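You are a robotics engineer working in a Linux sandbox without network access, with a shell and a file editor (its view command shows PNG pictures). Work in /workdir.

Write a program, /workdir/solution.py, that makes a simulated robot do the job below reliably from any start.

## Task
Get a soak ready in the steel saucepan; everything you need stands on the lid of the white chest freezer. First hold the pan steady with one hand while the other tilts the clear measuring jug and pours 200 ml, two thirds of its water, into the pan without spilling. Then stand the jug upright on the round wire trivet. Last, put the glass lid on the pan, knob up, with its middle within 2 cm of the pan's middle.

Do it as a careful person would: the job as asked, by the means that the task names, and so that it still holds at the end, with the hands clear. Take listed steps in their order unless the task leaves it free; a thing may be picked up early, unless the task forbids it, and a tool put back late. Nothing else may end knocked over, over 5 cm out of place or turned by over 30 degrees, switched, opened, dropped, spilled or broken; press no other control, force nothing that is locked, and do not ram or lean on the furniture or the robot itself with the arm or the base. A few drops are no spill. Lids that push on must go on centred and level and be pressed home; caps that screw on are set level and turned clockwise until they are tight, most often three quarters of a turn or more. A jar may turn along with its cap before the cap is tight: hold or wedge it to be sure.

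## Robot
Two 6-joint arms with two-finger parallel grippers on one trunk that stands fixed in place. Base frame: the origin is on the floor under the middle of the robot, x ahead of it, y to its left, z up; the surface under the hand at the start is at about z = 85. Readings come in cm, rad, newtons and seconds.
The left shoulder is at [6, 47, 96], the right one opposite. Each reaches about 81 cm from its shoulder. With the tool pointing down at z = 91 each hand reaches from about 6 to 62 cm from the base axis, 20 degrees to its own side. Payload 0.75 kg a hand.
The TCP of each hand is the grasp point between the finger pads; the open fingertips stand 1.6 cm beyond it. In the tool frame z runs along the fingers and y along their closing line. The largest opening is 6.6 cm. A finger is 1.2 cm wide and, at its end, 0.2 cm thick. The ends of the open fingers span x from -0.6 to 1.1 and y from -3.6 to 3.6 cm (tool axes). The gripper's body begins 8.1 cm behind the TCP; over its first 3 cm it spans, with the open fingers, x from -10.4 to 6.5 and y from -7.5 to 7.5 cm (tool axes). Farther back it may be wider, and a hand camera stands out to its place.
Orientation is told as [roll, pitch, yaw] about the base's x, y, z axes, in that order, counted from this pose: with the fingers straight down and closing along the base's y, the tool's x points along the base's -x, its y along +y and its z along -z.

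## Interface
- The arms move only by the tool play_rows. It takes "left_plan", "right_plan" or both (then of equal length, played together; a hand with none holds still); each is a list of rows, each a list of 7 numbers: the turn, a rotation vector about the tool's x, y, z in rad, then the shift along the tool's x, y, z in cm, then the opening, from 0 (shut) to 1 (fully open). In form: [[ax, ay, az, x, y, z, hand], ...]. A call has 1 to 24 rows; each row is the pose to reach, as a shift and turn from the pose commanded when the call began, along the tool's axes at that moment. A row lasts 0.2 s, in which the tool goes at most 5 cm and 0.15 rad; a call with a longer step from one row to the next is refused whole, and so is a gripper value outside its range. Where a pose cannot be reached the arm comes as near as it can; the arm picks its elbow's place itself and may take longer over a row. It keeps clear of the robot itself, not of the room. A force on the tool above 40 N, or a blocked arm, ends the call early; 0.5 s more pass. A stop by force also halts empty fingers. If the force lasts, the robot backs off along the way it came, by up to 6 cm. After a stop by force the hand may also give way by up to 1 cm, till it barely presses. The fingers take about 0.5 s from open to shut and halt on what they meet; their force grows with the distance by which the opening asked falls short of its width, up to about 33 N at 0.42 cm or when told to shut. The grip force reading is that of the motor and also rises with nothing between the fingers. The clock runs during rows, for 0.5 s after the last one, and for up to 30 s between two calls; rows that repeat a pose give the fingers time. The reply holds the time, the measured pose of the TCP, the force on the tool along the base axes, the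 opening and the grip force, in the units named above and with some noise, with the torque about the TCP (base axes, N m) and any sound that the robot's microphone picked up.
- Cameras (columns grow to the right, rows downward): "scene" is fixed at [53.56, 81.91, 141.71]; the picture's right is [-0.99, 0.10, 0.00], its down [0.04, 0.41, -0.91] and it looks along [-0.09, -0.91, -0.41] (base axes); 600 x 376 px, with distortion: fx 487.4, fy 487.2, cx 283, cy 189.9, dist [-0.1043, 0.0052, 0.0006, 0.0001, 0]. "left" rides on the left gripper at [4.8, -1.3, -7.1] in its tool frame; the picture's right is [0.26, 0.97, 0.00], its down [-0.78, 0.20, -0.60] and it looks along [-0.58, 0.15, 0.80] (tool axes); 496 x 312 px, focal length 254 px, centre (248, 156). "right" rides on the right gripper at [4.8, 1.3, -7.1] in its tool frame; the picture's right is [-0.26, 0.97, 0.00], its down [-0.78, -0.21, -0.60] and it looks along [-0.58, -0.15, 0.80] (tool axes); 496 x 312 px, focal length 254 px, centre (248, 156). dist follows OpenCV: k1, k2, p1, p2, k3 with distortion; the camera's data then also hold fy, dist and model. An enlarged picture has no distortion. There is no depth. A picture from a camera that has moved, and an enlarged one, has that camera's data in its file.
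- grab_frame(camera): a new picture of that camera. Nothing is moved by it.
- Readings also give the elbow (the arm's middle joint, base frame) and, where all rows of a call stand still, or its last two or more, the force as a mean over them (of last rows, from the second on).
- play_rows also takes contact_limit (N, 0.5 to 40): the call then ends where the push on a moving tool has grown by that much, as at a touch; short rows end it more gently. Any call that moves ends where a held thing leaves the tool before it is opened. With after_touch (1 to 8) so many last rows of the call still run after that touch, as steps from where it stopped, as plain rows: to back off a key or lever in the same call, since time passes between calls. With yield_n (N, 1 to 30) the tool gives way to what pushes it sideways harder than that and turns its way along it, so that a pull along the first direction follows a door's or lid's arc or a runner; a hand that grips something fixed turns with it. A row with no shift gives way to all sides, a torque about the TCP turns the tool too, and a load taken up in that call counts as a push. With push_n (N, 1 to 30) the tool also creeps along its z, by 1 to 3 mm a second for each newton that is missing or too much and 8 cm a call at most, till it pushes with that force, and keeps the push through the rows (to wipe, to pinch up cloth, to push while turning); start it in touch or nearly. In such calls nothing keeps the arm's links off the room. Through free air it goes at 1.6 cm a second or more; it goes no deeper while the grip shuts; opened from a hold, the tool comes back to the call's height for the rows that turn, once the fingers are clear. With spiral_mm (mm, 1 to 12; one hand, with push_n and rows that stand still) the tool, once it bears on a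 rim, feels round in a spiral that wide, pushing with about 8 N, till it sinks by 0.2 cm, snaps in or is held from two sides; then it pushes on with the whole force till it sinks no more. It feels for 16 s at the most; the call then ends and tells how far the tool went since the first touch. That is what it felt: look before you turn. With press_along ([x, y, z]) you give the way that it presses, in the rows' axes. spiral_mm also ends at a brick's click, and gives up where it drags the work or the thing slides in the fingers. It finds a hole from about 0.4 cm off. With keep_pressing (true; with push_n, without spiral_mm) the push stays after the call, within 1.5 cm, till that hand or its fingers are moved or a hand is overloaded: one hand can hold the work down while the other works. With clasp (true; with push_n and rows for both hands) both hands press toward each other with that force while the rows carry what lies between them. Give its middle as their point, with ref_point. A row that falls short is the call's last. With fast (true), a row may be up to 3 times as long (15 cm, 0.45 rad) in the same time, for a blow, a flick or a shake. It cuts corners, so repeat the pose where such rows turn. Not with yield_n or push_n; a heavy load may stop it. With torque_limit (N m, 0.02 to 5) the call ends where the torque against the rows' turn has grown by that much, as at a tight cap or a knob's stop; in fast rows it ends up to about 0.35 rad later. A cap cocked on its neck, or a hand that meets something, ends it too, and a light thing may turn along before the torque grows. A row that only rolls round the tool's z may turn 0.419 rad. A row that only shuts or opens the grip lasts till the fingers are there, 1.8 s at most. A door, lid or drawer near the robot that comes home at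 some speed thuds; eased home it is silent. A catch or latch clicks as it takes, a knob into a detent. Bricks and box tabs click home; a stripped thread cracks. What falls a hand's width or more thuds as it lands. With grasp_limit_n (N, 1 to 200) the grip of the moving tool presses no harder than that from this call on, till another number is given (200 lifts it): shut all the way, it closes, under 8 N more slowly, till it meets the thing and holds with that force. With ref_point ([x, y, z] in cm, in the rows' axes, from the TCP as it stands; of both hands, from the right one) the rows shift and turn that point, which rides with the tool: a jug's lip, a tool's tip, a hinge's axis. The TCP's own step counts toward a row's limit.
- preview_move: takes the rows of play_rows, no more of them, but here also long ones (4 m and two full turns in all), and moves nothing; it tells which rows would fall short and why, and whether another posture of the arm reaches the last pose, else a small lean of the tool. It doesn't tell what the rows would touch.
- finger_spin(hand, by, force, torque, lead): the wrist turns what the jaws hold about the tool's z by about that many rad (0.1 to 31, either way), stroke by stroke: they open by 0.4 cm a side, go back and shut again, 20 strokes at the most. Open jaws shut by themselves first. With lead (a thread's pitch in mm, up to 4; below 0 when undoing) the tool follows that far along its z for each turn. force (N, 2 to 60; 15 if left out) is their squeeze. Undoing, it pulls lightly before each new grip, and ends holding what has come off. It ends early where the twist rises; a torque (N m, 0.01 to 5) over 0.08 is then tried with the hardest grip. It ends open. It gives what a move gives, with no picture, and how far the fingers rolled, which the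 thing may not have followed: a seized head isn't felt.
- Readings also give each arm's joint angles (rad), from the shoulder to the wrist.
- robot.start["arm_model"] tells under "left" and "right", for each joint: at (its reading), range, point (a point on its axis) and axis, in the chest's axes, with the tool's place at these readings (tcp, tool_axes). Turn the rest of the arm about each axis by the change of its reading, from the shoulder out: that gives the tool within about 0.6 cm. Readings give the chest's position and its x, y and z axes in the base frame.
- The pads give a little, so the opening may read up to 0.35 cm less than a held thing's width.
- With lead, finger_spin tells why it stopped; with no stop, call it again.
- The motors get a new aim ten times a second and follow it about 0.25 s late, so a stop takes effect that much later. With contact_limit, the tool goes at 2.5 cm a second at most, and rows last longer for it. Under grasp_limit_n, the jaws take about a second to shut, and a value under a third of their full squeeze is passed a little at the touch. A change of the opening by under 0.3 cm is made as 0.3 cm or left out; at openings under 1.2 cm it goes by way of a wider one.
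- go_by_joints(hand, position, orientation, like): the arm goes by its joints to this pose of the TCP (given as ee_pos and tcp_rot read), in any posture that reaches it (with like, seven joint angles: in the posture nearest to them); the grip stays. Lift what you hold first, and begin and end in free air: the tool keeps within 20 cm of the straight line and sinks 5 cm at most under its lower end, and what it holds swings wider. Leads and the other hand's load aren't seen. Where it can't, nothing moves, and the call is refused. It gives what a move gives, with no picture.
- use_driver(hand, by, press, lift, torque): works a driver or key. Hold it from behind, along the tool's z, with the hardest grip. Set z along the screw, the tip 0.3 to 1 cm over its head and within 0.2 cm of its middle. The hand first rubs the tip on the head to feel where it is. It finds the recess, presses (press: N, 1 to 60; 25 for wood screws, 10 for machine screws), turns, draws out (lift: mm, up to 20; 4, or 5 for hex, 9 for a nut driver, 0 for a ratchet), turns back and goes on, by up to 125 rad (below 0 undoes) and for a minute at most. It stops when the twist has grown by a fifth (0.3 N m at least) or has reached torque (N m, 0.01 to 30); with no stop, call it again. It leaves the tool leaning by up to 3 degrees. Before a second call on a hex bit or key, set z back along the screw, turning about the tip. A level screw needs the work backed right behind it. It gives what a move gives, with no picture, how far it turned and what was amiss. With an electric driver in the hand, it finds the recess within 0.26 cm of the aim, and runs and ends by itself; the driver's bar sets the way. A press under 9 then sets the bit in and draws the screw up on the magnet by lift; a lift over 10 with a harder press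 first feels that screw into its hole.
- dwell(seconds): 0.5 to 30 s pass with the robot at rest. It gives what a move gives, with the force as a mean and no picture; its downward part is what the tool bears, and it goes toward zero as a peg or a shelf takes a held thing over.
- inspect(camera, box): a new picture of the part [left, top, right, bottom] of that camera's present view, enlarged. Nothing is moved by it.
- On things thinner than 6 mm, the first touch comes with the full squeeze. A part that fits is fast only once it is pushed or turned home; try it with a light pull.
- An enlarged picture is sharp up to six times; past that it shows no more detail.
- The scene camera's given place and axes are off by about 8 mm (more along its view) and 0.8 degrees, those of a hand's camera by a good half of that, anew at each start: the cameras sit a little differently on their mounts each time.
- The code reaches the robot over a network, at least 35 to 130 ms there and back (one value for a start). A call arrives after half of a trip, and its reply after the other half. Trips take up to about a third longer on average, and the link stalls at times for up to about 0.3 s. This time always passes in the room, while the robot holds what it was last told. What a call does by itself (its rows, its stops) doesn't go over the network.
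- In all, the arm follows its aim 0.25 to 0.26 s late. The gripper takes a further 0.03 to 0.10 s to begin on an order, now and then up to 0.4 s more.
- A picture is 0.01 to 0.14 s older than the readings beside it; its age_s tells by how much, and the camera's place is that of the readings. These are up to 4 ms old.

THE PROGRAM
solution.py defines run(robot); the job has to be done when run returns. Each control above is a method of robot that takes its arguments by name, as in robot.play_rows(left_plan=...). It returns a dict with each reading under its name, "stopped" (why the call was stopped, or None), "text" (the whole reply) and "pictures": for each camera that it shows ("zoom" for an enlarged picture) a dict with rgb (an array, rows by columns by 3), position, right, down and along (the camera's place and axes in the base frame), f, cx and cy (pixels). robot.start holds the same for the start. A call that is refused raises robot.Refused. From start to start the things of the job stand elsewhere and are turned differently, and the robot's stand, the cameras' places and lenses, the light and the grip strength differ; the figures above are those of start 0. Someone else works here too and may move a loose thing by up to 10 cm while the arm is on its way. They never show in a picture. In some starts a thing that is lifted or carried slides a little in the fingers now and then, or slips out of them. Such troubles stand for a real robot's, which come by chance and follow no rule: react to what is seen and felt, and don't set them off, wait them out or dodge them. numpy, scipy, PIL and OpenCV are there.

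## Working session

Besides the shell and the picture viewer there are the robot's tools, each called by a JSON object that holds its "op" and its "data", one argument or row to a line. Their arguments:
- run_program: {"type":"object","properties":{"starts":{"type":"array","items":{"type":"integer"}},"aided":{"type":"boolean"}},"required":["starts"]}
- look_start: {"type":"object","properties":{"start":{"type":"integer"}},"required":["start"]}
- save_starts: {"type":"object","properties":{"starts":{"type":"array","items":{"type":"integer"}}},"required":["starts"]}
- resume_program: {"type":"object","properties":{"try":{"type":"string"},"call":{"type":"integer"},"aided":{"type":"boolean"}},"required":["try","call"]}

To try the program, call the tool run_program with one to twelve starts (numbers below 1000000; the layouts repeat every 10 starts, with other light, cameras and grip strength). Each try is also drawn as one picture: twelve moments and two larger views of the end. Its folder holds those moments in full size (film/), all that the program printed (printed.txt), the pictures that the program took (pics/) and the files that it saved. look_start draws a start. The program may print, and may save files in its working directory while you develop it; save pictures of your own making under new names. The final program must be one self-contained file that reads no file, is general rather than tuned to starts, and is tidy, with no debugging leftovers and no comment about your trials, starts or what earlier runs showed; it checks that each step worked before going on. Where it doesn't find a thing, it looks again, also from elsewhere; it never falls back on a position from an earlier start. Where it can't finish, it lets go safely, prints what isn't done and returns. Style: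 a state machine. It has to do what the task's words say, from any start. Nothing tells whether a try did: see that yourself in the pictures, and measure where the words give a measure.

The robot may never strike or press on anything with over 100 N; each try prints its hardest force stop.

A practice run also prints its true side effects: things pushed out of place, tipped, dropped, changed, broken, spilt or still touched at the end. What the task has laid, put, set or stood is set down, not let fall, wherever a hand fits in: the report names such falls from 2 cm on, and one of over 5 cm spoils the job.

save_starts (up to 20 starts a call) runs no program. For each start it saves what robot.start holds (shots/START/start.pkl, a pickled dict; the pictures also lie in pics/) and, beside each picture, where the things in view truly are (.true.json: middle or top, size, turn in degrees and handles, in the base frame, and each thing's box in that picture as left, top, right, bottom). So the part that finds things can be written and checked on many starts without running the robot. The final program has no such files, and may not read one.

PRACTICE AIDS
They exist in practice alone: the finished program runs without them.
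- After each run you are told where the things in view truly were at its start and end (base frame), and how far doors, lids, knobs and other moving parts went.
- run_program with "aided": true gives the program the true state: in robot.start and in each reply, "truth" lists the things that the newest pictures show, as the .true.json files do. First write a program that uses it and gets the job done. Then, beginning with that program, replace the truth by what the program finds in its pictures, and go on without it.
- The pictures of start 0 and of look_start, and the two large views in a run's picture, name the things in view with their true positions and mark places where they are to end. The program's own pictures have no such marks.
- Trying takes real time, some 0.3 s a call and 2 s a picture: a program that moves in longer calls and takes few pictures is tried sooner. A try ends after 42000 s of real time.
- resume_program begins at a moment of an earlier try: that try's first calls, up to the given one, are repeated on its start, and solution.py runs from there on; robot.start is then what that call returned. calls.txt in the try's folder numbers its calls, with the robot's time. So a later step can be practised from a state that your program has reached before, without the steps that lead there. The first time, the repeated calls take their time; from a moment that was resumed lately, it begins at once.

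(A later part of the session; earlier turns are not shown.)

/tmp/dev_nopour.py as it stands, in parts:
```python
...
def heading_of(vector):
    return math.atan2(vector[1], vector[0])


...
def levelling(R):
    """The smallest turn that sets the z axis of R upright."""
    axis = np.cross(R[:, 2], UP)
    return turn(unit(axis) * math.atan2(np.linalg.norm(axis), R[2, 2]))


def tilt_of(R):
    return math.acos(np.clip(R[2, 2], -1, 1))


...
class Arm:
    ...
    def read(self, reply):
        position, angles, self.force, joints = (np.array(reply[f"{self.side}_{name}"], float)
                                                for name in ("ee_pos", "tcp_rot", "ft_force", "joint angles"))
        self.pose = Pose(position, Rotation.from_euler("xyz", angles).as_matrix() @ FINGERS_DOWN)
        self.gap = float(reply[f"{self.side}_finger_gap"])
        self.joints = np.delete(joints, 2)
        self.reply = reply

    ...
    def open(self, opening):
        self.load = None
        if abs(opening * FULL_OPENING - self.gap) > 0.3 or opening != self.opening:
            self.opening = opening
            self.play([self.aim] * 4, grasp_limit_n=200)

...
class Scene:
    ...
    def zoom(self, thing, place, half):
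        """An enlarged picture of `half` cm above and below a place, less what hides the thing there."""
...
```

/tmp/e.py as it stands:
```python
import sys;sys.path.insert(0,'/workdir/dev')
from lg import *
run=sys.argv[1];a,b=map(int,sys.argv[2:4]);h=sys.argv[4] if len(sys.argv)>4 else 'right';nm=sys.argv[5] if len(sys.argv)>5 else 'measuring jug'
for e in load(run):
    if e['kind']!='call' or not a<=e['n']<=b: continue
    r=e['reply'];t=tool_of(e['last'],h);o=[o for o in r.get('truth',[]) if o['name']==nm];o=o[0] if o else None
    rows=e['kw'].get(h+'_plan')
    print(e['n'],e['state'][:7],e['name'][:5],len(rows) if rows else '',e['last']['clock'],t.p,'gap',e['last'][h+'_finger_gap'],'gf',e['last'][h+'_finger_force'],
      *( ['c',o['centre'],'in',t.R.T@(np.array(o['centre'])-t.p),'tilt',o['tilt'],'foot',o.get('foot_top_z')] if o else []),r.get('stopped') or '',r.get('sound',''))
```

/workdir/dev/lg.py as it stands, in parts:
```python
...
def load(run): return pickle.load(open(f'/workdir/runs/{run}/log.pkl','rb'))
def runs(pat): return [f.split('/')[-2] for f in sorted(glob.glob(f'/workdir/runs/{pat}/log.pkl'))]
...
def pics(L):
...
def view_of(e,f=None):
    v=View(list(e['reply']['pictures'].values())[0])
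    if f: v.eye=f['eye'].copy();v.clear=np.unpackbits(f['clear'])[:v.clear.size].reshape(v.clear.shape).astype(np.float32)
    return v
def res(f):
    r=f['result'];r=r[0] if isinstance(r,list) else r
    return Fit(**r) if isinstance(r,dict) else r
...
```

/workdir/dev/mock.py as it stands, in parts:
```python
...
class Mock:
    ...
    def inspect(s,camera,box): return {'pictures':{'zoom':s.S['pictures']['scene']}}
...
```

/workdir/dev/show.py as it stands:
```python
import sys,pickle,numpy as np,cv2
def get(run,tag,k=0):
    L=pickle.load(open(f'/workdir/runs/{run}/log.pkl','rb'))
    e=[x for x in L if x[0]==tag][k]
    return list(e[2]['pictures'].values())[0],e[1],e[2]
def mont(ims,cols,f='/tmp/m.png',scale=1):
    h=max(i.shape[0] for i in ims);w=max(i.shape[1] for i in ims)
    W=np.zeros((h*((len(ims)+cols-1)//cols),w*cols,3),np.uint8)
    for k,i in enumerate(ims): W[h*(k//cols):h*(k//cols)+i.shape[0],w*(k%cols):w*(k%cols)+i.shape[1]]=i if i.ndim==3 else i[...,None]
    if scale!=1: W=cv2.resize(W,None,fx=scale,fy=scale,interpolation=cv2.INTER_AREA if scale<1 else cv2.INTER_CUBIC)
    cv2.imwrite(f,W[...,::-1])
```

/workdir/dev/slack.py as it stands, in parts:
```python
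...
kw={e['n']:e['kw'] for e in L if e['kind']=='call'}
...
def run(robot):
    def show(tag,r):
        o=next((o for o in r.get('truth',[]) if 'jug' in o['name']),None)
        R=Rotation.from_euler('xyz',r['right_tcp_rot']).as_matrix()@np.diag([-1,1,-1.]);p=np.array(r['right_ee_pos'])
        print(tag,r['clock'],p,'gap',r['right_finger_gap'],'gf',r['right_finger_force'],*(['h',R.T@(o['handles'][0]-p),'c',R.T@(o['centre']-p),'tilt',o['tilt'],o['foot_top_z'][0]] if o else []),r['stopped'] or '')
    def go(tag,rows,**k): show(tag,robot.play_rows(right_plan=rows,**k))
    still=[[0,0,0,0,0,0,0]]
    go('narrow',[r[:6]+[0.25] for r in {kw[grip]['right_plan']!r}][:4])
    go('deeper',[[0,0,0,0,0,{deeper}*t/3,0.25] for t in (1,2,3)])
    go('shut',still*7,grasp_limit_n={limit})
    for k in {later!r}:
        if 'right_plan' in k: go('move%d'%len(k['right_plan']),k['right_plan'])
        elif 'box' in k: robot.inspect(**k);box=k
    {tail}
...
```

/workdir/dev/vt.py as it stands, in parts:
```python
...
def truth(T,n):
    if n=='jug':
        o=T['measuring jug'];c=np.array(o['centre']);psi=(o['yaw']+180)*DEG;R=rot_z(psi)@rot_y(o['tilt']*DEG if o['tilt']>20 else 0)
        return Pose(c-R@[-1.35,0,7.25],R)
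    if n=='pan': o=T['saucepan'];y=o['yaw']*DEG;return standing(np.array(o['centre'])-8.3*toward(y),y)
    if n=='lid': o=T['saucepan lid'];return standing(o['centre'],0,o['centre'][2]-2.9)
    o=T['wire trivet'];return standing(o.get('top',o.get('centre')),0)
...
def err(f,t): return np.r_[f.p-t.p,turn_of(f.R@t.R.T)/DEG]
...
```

View /tmp/m.png

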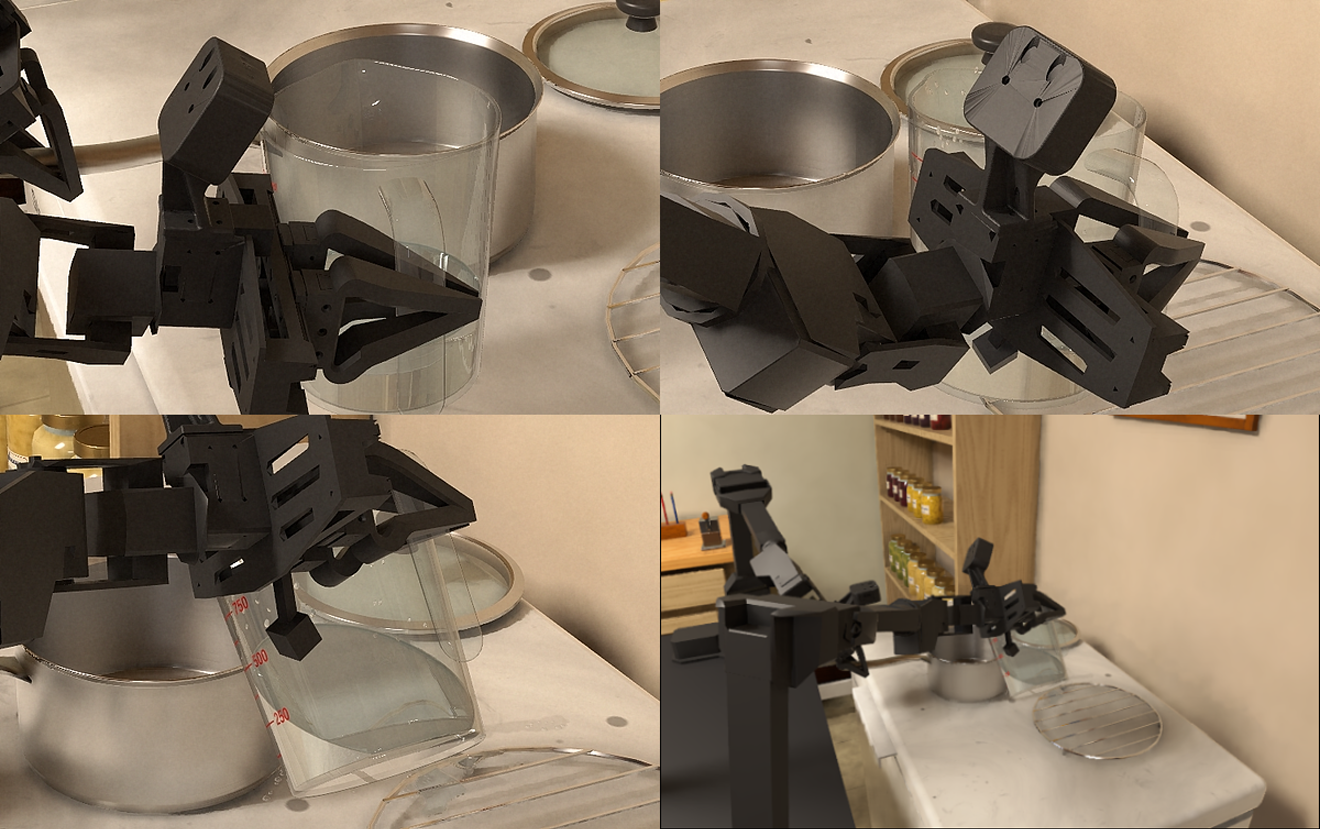

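```bash
cd /workdir && python3 - <<'E'
import sys;sys.path.insert(0,'/workdir/dev')
from lg import *
box=[e['kw'] for e in load('008_start102') if e['kind']=='call' and e['n']==49][0]['box']
print(box)
box=[box[0]-10,box[1]-5,box[2]+30,box[3]+25]
open('/workdir/solution.py','w').write(f'''
def run(robot):
    def jug(r): return next(({{k:o[k] for k in('centre','tilt','handles','yaw')}} for o in r.get('truth',[]) if 'jug' in o['name']),None)
    r=robot.start
    print(r['clock'],r['right_ee_pos'],r['right_finger_gap'],r['right_finger_force'],jug(r))
    for i in range(9):
        r=robot.inspect(camera='scene',box={box!r})
        print(i,r['pictures']['zoom'].get('age_s'),jug(r))
''')
E
```

```text
[251, 172, 441, 290]
```

{"op": "resume_program", "data": {
  "try": "011_start102",
  "call": 50,
  "aided": true
}}

```text
start 102: the program ran to its end; ended at 50 s after 9 calls; force stops 0; side effects: saucepan is still touched; measuring cup is still touched; picture: runs/012_start102/film.png
truly, at the start (base frame, cm): saucepan middle [38.7, 7.3, 89.9], turned -180.0 degrees; measuring jug middle [36.9, -12.5, 92.2], turned -99.0 degrees; wire trivet top [63.0, -15.0, 86.5], turned 145.0 degrees; saucepan lid middle [71.9, 20.4, 87.9], turned -110.0 degrees; chest freezer lid middle [53.8, 5.0, 82.2], turned to -0.0 degrees (shut 0.0, open 80.0)
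truly, at the end (base frame, cm): saucepan middle [38.7, 7.3, 89.9], turned 180.0 degrees; measuring jug middle [51.9, -16.9, 98.3], turned -80.0 degrees; wire trivet top [63.0, -15.0, 86.5], turned 145.0 degrees; saucepan lid middle [71.9, 20.4, 87.9], turned -110.0 degrees; wire trivet middle [63.0, -15.0, 85.7], turned -180.0 degrees; chest freezer lid middle [53.8, 5.0, 82.2], turned to -0.0 degrees (shut 0.0, open 80.0)
truly, parts that move: chest freezer lid turns from 0 (shut) to 80 (open) degrees: -0 at the start, -0 to -0 on the way, -0 at the end
48.8 [54.2, -23.85, 101.17] 0.61 17.8 {'centre': [51.9, -17.0, 98.3], 'tilt': 5, 'handles': [[53.3, -24.9, 99.0]], 'yaw': -80.0}
0 0.056 {'centre': [51.9, -17.0, 98.3], 'tilt': 5, 'handles': [[53.4, -24.9, 99.0]], 'yaw': -80.0}
1 0.07 {'centre': [51.9, -16.9, 98.3], 'tilt': 5, 'handles': [[53.4, -24.8, 99.0]], 'yaw': -80.0}
2 0.104 {'centre': [51.9, -16.9, 98.3], 'tilt': 5, 'handles': [[53.4, -24.8, 99.0]], 'yaw': -80.0}
3 0.071 {'centre': [51.9, -16.9, 98.3], 'tilt': 5, 'handles': [[53.4, -24.8, 99.0]], 'yaw': -80.0}
4 0.084 {'centre': [51.9, -16.9, 98.3], 'tilt': 5, 'handles': [[53.4, -24.8, 99.0]], 'yaw': -80.0}
5 0.108 {'centre': [51.9, -16.9, 98.3], 'tilt': 5, 'handles': [[53.4, -24.8, 99.0]], 'yaw': -80.0}
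6 0.055 {'centre': [51.9, -16.9, 98.3], 'tilt': 5, 'handles': [[53.4, -24.8, 99.0]], 'yaw': -80.0}
7 0.079 {'centre': [51.9, -16.9, 98.3], 'tilt': 5, 'handles': [[53.4, -24.8, 99.0]], 'yaw': -80.0}
8 0.102 {'centre': [51.9, -16.9, 98.3], 'tilt': 5, 'handles': [[53.4, -24.8, 99.0]], 'yaw': -80.0}
```

```bash
cd /workdir; python3 - <<'E'
import sys;sys.path.insert(0,'/workdir/dev')
from vt import *
mont([cv2.imread(f)[...,::-1].copy() for f in sorted(glob.glob('runs/012*/pics/*zoom.png'))][-9:],3,scale=.8)
E
tail -11 runs/012*/calls.txt
```

```text
49 46.4 s inspect
50 48.8 s play_rows
51 48.9 s inspect
52 48.9 s inspect
53 49.0 s inspect
54 49.1 s inspect
55 49.2 s inspect
56 49.3 s inspect
57 49.4 s inspect
58 49.5 s inspect
59 49.6 s inspect
```

View /tmp/m.png

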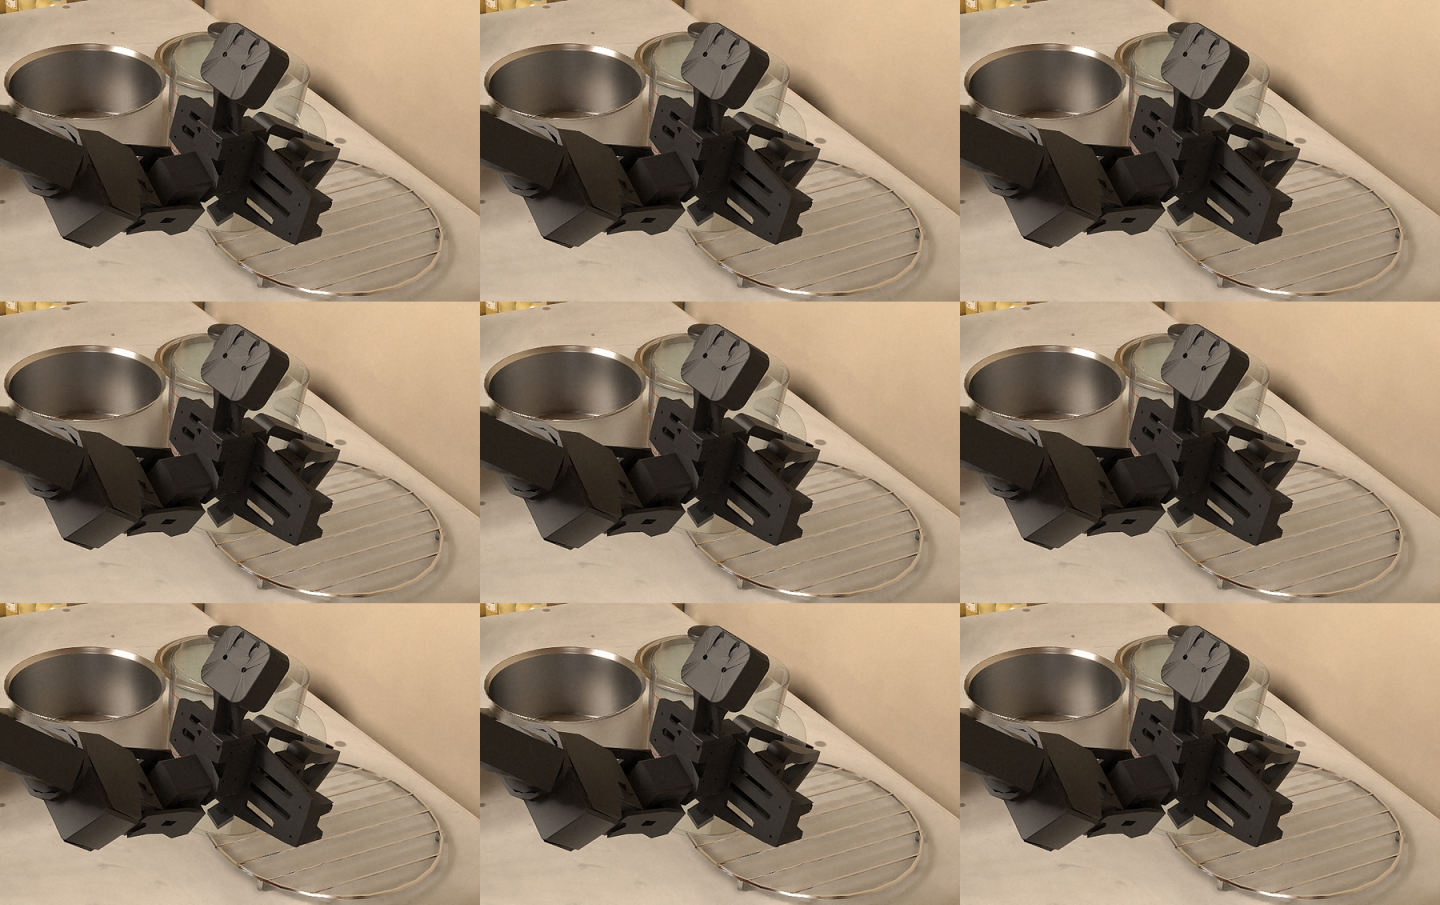

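```bash
cd /workdir && python3 - <<'E'
s=open('dev/slack.py').read()
s=s.replace("    go('narrow',[r[:6]+[0.25] for r in {kw[grip]['right_plan']!r}][:4])\n    go('deeper',[[0,0,0,0,0,{deeper}*t/3,0.25] for t in (1,2,3)])\n    go('shut',still*7,grasp_limit_n={limit})\n",
"    go('deeper',[[0,0,0,0,0,{deeper},0.65]]*2)\n    go('shut',{kw[grip]['right_plan']!r},grasp_limit_n={limit})\n")
open('dev/slack.py','w').write(s)
E
python3 dev/slack.py 008_start102 44 0.4 14 52
```

```text
(no output)
```

{"op": "resume_program", "data": {
  "try": "008_start102",
  "call": 43,
  "aided": true
}}

```text
start 102: the program ran to its end; ended at 50 s after 10 calls; force stops 0; side effects: measuring cup tipped; saucepan is still touched; measuring cup is still touched; picture: runs/013_start102/film.png
truly, at the start (base frame, cm): saucepan middle [38.7, 7.3, 89.9], turned -180.0 degrees; measuring jug middle [36.9, -12.5, 92.2], turned -99.0 degrees; wire trivet top [63.0, -15.0, 86.5], turned 145.0 degrees; saucepan lid middle [71.9, 20.4, 87.9], turned -110.0 degrees; chest freezer lid middle [53.8, 5.0, 82.2], turned to -0.0 degrees (shut 0.0, open 80.0)
truly, at the end (base frame, cm): saucepan middle [38.7, 7.2, 89.9], turned 180.0 degrees; measuring jug middle [49.7, -10.7, 101.7], turned -83.0 degrees; wire trivet top [63.0, -15.0, 86.5], turned 145.0 degrees; saucepan lid middle [71.9, 20.4, 87.9], turned -110.0 degrees; wire trivet middle [63.0, -15.0, 85.7], turned -180.0 degrees; chest freezer lid middle [53.8, 5.0, 82.2], turned to -0.0 degrees (shut 0.0, open 80.0)
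truly, parts that move: chest freezer lid turns from 0 (shut) to 80 (open) degrees: -0 at the start, -0 to -0 on the way, -0 at the end
deeper 38.6 [ 35.86 -20.07  94.59] gap 4.29 gf 0.1 h [ 1.57 -0.41  0.29] c [2.14 7.69 0.37] tilt 0 85.0 
shut 40.8 [ 36.05 -19.47  94.81] gap 0.61 gf 29.4 h [ 1.8  -0.87  0.2 ] c [2.53 7.12 0.27] tilt 0 85.0 
move6 42.6 [ 35.82 -19.75  97.39] gap 0.65 gf 14.3 h [ 1.95 -0.85  0.2 ] c [3.13 7.09 0.71] tilt 8 85.2 
move3 43.8 [ 35.87 -19.55  98.76] gap 0.65 gf 14.7 h [ 1.96 -0.86  0.22] c [3.11 7.09 0.69] tilt 5 87.5 
move9 46.3 [ 52.65 -23.77 101.4 ] gap 0.68 gf 15.3 h [ 1.78 -0.98 -0.01] c [2.96 6.99 0.4 ] tilt 1 91.4 
move9 48.8 [ 51.09 -15.83 108.58] gap 0.61 gf 13.7 h [ 2.57 -0.71  0.09] c [3.61 7.33 0.51] tilt 37 90.4 
move3 50.0 [ 50.3  -13.81 109.44] gap 0.61 gf 13.3 h [ 2.75 -0.62  0.09] c [3.75 7.41 0.53] tilt 43 90.5
```

```bash
cd /workdir && python3 dev/slack.py 008_start102 44 0.7 15 61; python3 /tmp/e.py 008_start107 70 80 | cut -c1-100
```

```text
70 TAKE_JU play_ 5 69.1 [ 38.51 -25.35  94.97] gap 4.29 gf 0.0 c [40.0, -17.1, 92.2] in [ 2.72  8.4 
71 TAKE_JU play_ 1 69.9 [ 38.67 -25.2   94.93] gap 4.29 gf 0.0 c [40.0, -17.1, 92.2] in [ 2.73  8.21
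72 TAKE_JU play_ 1 70.8 [ 38.75 -25.11  95.18] gap 4.29 gf 0.0 c [40.0, -17.1, 92.2] in [ 3.05  8.08
73 TAKE_JU play_ 7 72.8 [ 38.86 -24.69  95.33] gap 0.58 gf 26.1 c [40.1, -17.1, 92.3] in [ 3.21  7.6
74 TAKE_JU play_ 5 74.4 [ 38.71 -24.62  97.49] gap 0.59 gf 25.9 c [39.8, -17.3, 93.6] in [ 3.58  7.5
75 TAKE_JU play_ 2 75.4 [ 38.73 -24.45  98.88] gap 0.59 gf 26.2 c [39.9, -17.0, 95.4] in [ 3.55  7.5
76 TAKE_JU inspe  75.4 [ 38.73 -24.45  98.88] gap 0.59 gf 26.2 c [39.9, -17.0, 95.4] in [ 3.55  7.51
77 POUR play_ 9 78.2 [ 54.62 -18.96 100.96] gap 0.49 gf 26.0 c [51.6, -11.6, 98.6] in [ 3.36  7.56 -
78 POUR inspe  78.2 [ 54.62 -18.96 100.96] gap 0.49 gf 26.0 c [51.6, -11.6, 98.6] in [ 3.36  7.56 -0
79 POUR play_ 9 81.2 [ 53.64 -10.41 107.04] gap 0.49 gf 25.9 c [51.3, -6.1, 100.0] in [ 3.69  7.71 -
80 POUR play_ 3 82.4 [ 52.56  -8.32 108.44] gap 0.49 gf 26.3 c [50.6, -4.7, 100.7] in [ 3.77  7.89 -
```

{"op": "resume_program", "data": {
  "try": "008_start102",
  "call": 43,
  "aided": true
}}

```text
start 102: the program ran to its end; ended at 60 s after 18 calls; force stops 0; side effects: saucepan is still touched; measuring cup is still touched; picture: runs/014_start102/film.png
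truly, at the start (base frame, cm): saucepan middle [38.7, 7.3, 89.9], turned -180.0 degrees; measuring jug middle [36.9, -12.5, 92.2], turned -99.0 degrees; wire trivet top [63.0, -15.0, 86.5], turned 145.0 degrees; saucepan lid middle [71.9, 20.4, 87.9], turned -110.0 degrees; chest freezer lid middle [53.8, 5.0, 82.2], turned to -0.0 degrees (shut 0.0, open 80.0)
truly, at the end (base frame, cm): saucepan middle [38.7, 7.3, 89.9], turned 180.0 degrees; measuring jug middle [63.4, -14.5, 97.2], turned -123.0 degrees; wire trivet top [63.0, -15.0, 86.5], turned 145.0 degrees; saucepan lid middle [71.9, 20.4, 87.9], turned -110.0 degrees; wire trivet middle [63.0, -15.0, 85.7], turned -180.0 degrees; chest freezer lid middle [53.8, 5.0, 82.2], turned to -0.0 degrees (shut 0.0, open 80.0)
truly, parts that move: chest freezer lid turns from 0 (shut) to 80 (open) degrees: -0 at the start, -0 to -0 on the way, -0 at the end
deeper 38.6 [ 36.17 -20.13  94.59] gap 4.29 gf 0.1 h [ 1.55 -0.24  0.36] c [2.28 7.73 0.26] tilt 0 85.0 
shut 40.7 [ 36.38 -19.57  94.76] gap 0.68 gf 28.6 h [ 1.74 -0.84  0.27] c [2.46 7.22 0.12] tilt 0 85.0 
move6 43.0 [ 36.1  -19.78  97.33] gap 0.61 gf 16.6 h [ 1.87 -0.81  0.29] c [2.86 7.11 0.68] tilt 7 85.6 
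move3 44.2 [ 36.14 -19.6   98.85] gap 0.61 gf 16.8 h [ 1.85 -0.9   0.24] c [2.88 7.15 0.7 ] tilt 4 88.0 
move9 46.8 [ 53.02 -23.83 101.31] gap 0.61 gf 16.9 h [ 1.69 -0.92  0.01] c [2.57 7.13 0.49] tilt 1 91.6 
move9 49.2 [ 51.36 -15.85 108.57] gap 0.61 gf 17.1 h [ 2.54 -0.72  0.12] c [3.51 7.33 0.53] tilt 37 90.5 
move3 50.5 [ 50.58 -13.9  109.37] gap 0.57 gf 14.9 h [ 2.93 -0.6  -0.08] c [3.82 7.43 0.37] tilt 43 90.2 
move4 52.0 [ 51.39 -10.82 110.62] gap 0.53 gf 14.7 h [ 3.01 -0.44 -0.12] c [4.01 7.53 0.3 ] tilt 51 90.7 
move1 52.9 [ 51.37 -10.24 110.9 ] gap 0.53 gf 15.0 h [ 3.07 -0.47 -0.12] c [4.02 7.45 0.28] tilt 52 90.9 
move4 54.2 [ 51.37 -10.2  110.49] gap 0.53 gf 14.8 h [ 3.02 -0.5  -0.04] c [4.   7.49 0.31] tilt 51 90.5 
move10 56.8 [ 53.31 -23.7  102.  ] gap 0.61 gf 16.8 h [ 2.01 -0.97 -0.18] c [3.12 7.01 0.24] tilt 9 90.5 
move6 58.6 [ 62.59 -21.76 100.54] gap 0.61 gf 16.4 h [ 2.23 -0.88  0.09] c [3.4  7.04 0.43] tilt 8 88.8 
move4 60.1 [ 59.33 -20.52 100.98] gap 0.61 gf 17.0 h [ 2.38 -0.65  0.16] c [3.62 7.28 0.47] tilt 8 88.7
```

```bash
cd /workdir && python3 dev/slack.py 008_start108 95 0.0 15 110
```

```text
(no output)
```

{"op": "resume_program", "data": {
  "try": "008_start108",
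  "call": 94,
  "aided": true
}}

```text
start 108: the program ran to its end; ended at 119 s after 16 calls; force stops 0; side effects: spilled 63 ml or g; saucepan is still touched; measuring cup is still touched; something was spilt; picture: runs/015_start108/film.png
truly, at the start (base frame, cm): saucepan middle [38.7, 12.3, 89.9], turned -180.0 degrees; measuring jug middle [37.4, -13.0, 92.2], turned 168.0 degrees; wire trivet top [63.0, -10.0, 86.5], turned 145.0 degrees; saucepan lid middle [69.0, 27.0, 87.9], turned 75.0 degrees; chest freezer lid middle [53.8, 10.0, 82.2], turned to -0.0 degrees (shut 0.0, open 80.0)
truly, at the end (base frame, cm): saucepan middle [38.7, 12.4, 89.9], turned -179.0 degrees; measuring jug middle [63.0, -12.7, 97.9], turned -99.0 degrees; wire trivet top [63.0, -10.0, 86.5], turned 145.0 degrees; saucepan lid middle [69.0, 27.0, 87.9], turned 75.0 degrees; wire trivet middle [63.0, -10.0, 85.7], turned 180.0 degrees; chest freezer lid middle [53.8, 10.0, 82.2], turned to -0.0 degrees (shut 0.0, open 80.0)
truly, parts that move: chest freezer lid turns from 0 (shut) to 80 (open) degrees: -0 at the start, -0 to -0 on the way, -0 at the end
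deeper 99.1 [ 45.22 -12.88  96.18] gap 4.28 gf 0.0 h [ 3.37  0.19 -1.15] c [ 4.49  8.26 -1.01] tilt 0 85.0 
shut 101.3 [ 45.32 -12.47  96.22] gap 0.54 gf 30.8 h [ 3.41 -0.33 -1.29] c [ 4.6   7.66 -1.29] tilt 0 85.0 
move4 102.7 [ 45.   -12.33  96.86] gap 0.54 gf 16.3 h [ 3.51 -0.23 -1.27] c [ 4.69  7.74 -1.04] tilt 3 84.9 
move3 104.3 [ 44.94 -12.24  98.82] gap 0.72 gf 12.6 h [ 3.73 -0.39 -1.38] c [ 5.4   7.57 -1.22] tilt 6 85.6 
move9 106.7 [ 57.44 -16.97 103.23] gap 0.72 gf 12.4 h [ 3.74 -0.56 -1.58] c [ 5.29  7.39 -1.43] tilt 7 91.4 
move10 109.4 [ 56.04  -9.6  109.01] gap 0.54 gf 16.0 h [ 3.2   0.69 -1.35] c [ 4.31  8.68 -1.66] tilt 36 89.7 
move3 110.5 [ 54.92  -7.21 109.91] gap 0.54 gf 15.6 h [ 3.09  0.73 -1.32] c [ 4.15  8.7  -1.54] tilt 43 89.8 
move3 111.7 [ 54.24  -4.35 110.36] gap 0.54 gf 16.2 h [ 2.92  0.77 -1.2 ] c [ 4.04  8.8  -1.53] tilt 50 89.9 
move1 112.7 [ 53.94  -4.34 110.42] gap 0.54 gf 16.5 h [ 2.77  0.77 -1.13] c [ 3.97  8.76 -1.51] tilt 51 89.9 
move4 114.2 [ 53.92  -4.34 110.43] gap 0.54 gf 16.6 h [ 2.78  0.75 -1.21] c [ 3.9   8.76 -1.46] tilt 50 90.0 
move10 116.8 [ 57.77 -17.19 101.  ] gap 0.54 gf 16.3 h [ 3.69 -0.13 -1.44] c [ 4.84  7.86 -1.52] tilt 5 89.0 
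move6 118.5 [ 63.52 -20.88 101.84] gap 0.54 gf 16.5 h [ 3.34 -0.24 -1.42] c [ 4.62  7.69 -1.53] tilt 7 89.9
```

```bash
cd /workdir && cat > /tmp/f.py <<'E'
import sys;sys.path.insert(0,'/workdir/dev')
from lg import *
for run in runs(sys.argv[1]):
    L=load(run);seen=None;out=[]
    for e,fs in pics(L):
        if e['kw'].get('camera')!='right' or e['state'] not in('LEAVE_PAN','PLACE_LID','CHECK_LID') or not fs: continue
        T=e['truth'];tp=truth(T,'pan');tl=truth(T,'lid')
        if e['state']=='LEAVE_PAN':
            seen=res(fs[-1]);v=view_of(e,fs[-1]);d=tp.p+9*UP-v.eye
            out.append(f"eye dip {np.degrees(np.arctan2(-d[2],np.hypot(*d[:2]))):.0f} head {np.degrees(heading_of(d)):.0f} dist {np.linalg.norm(d):.0f} panerr {err(seen,tp)[:3]} {np.round(err(seen,tp)[3:],1)}");continue
        f=res(fs[-1]);lv=levelling(seen.R)
        m=lv@(f.p-seen.p)-LID_SEAT*UP;t=tl.p-tp.p-LID_SEAT*UP
        out.append(f"   {e['n']} {e['state'][:5]} s{f.score:.2f} true {t} err {m-t} tilt {T['saucepan lid']['tilt']} fit tilt {tilt_of(lv@f.R)/DEG:.0f}")
    print(run,'\n'.join(out[:2]+out[-2:]))
E
python3 /tmp/f.py '008*'
```

```text
008_start100 eye dip 34 head 49 dist 38 panerr [0.03 1.55 1.22] [ 1.8 -1.6  0.4]
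   134 PLACE s0.52 true [-1.    0.44  4.5 ] err [ 1.2   1.29 -1.99] tilt 2 fit tilt 4
   137 PLACE s0.48 true [-1.3  -1.46  4.6 ] err [ 1.22  1.24 -2.02] tilt 2 fit tilt 4
   150 CHECK s0.62 true [-0.8  -1.06  0.4 ] err [ 1.15  1.3  -0.95] tilt 8 fit tilt 1
008_start101 eye dip 33 head 51 dist 39 panerr [-0.69  1.04  0.46] [ 2.8  1.7 -2.7]
   134 PLACE s0.51 true [-0.4 -0.5  4.7] err [ 1.56  1.36 -2.14] tilt 3 fit tilt 4
   142 PLACE s0.51 true [-1.2 -1.2  4.7] err [ 1.41  1.34 -2.  ] tilt 3 fit tilt 4
   156 CHECK s0.64 true [-1.  -0.9  0.4] err [ 0.58  0.72 -0.54] tilt 7 fit tilt 3
008_start102 eye dip 33 head 48 dist 40 panerr [0.37 0.85 0.97] [ 0.5 -1.9  0.6]
   113 PLACE s0.48 true [-0.5  1.4  5.1] err [ 1.41  0.82 -1.93] tilt 5 fit tilt 4
   120 PLACE s0.46 true [-1.1 -0.3  5.4] err [ 1.15  0.47 -1.65] tilt 4 fit tilt 4
   134 CHECK s0.64 true [-0.7 -0.2  0.4] err [ 0.07  0.17 -0.36] tilt 5 fit tilt 4
008_start103 eye dip 34 head 48 dist 41 panerr [-1.1   0.03 -0.84] [-0.1  0.7  0.9]
   137 PLACE s0.47 true [-0.9   0.64  4.9 ] err [ 1.37  1.09 -1.91] tilt 2 fit tilt 4
   140 PLACE s0.48 true [-1.4  -1.06  4.9 ] err [ 1.43  0.98 -1.88] tilt 1 fit tilt 4
   154 CHECK s0.63 true [-0.8  -0.96  0.4 ] err [ 1.14  0.94 -0.73] tilt 7 fit tilt 2
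008_start104 eye dip 33 head 49 dist 39 panerr [ 1.06 -0.35 -0.19] [ 0.7 -0.  -3.2]
   107 PLACE s0.41 true [ 1.  -0.5  5. ] err [ 0.14  0.08 -1.2 ] tilt 3 fit tilt 5
   113 PLACE s0.43 true [-0.8 -0.2  4.7] err [ 0.71  0.12 -1.37] tilt 3 fit tilt 4
   126 CHECK s0.57 true [-1.1  0.1  0.4] err [ 0.63  0.47 -0.44] tilt 7 fit tilt 2
008_start105 eye dip 32 head 51 dist 40 panerr [-0.07 -0.26 -0.61] [ 1.   2.7 -4.6]
   137 PLACE s0.46 true [1.2 0.5 5.2] err [-1.37 -2.03  0.47] tilt 6 fit tilt 5
   146 PLACE s0.40 true [1.  1.9 5.3] err [ 0.92 -0.15 -1.02] tilt 6 fit tilt 4
   159 CHECK s0.59 true [0.6 1.1 0.4] err [-0.44 -1.21  0.4 ] tilt 7 fit tilt 2
008_start106 eye dip 34 head 46 dist 40 panerr [ 0.03 -0.57 -0.31] [ 0.6  1.1 -3.2]
   112 PLACE s0.46 true [ 0.5 -0.4  4.9] err [ 1.37  0.54 -1.83] tilt 2 fit tilt 3
   121 PLACE s0.46 true [-1.3 -0.5  5.8] err [ 0.89  0.36 -1.54] tilt 1 fit tilt 3
   135 CHECK s0.71 true [-1.  -0.3  0.4] err [-0.04 -0.16 -0.15] tilt 6 fit tilt 6
008_start107 eye dip 33 head 51 dist 39 panerr [ 0.65 -0.3  -0.03] [ 0.  -0.7 -0.8]
   137 PLACE s0.35 true [ 0.3 -0.2  5.1] err [ 0.55  0.66 -1.57] tilt 5 fit tilt 5
   140 PLACE s0.43 true [-0.6 -0.5  4.7] err [ 0.76  0.47 -1.69] tilt 3 fit tilt 5
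   151 CHECK s0.68 true [-0.5 -0.2  0.3] err [-0.01 -0.02 -0.08] tilt 3 fit tilt 3
008_start108 eye dip 33 head 49 dist 38 panerr [ 0.58 -2.25 -1.46] [-1.9  0.8 -2.6]
   164 PLACE s0.42 true [ 0.7  -0.74  4.8 ] err [ 0.94  0.14 -1.69] tilt 3 fit tilt 5
   237 PLACE s0.46 true [-0.5   0.06  4.9 ] err [ 0.46  0.02 -0.64] tilt 11 fit tilt 6
   248 CHECK s0.68 true [-0.8  -0.14  0.4 ] err [ 0.01 -0.14 -0.16] tilt 6 fit tilt 5
008_start109 eye dip 34 head 47 dist 39 panerr [ 1.31 -0.85 -1.56] [-3.3 -2.3  2.9]
   141 PLACE s0.44 true [0.   0.34 4.4 ] err [ 0.64  0.05 -1.19] tilt 3 fit tilt 4
   149 PLACE s0.44 true [-0.6  -0.06  4.6 ] err [ 0.45 -0.   -1.05] tilt 2 fit tilt 4
   161 CHECK s0.55 true [-0.5  0.   0.4] err [ 0.67  0.28 -0.02] tilt 3 fit tilt 5
```

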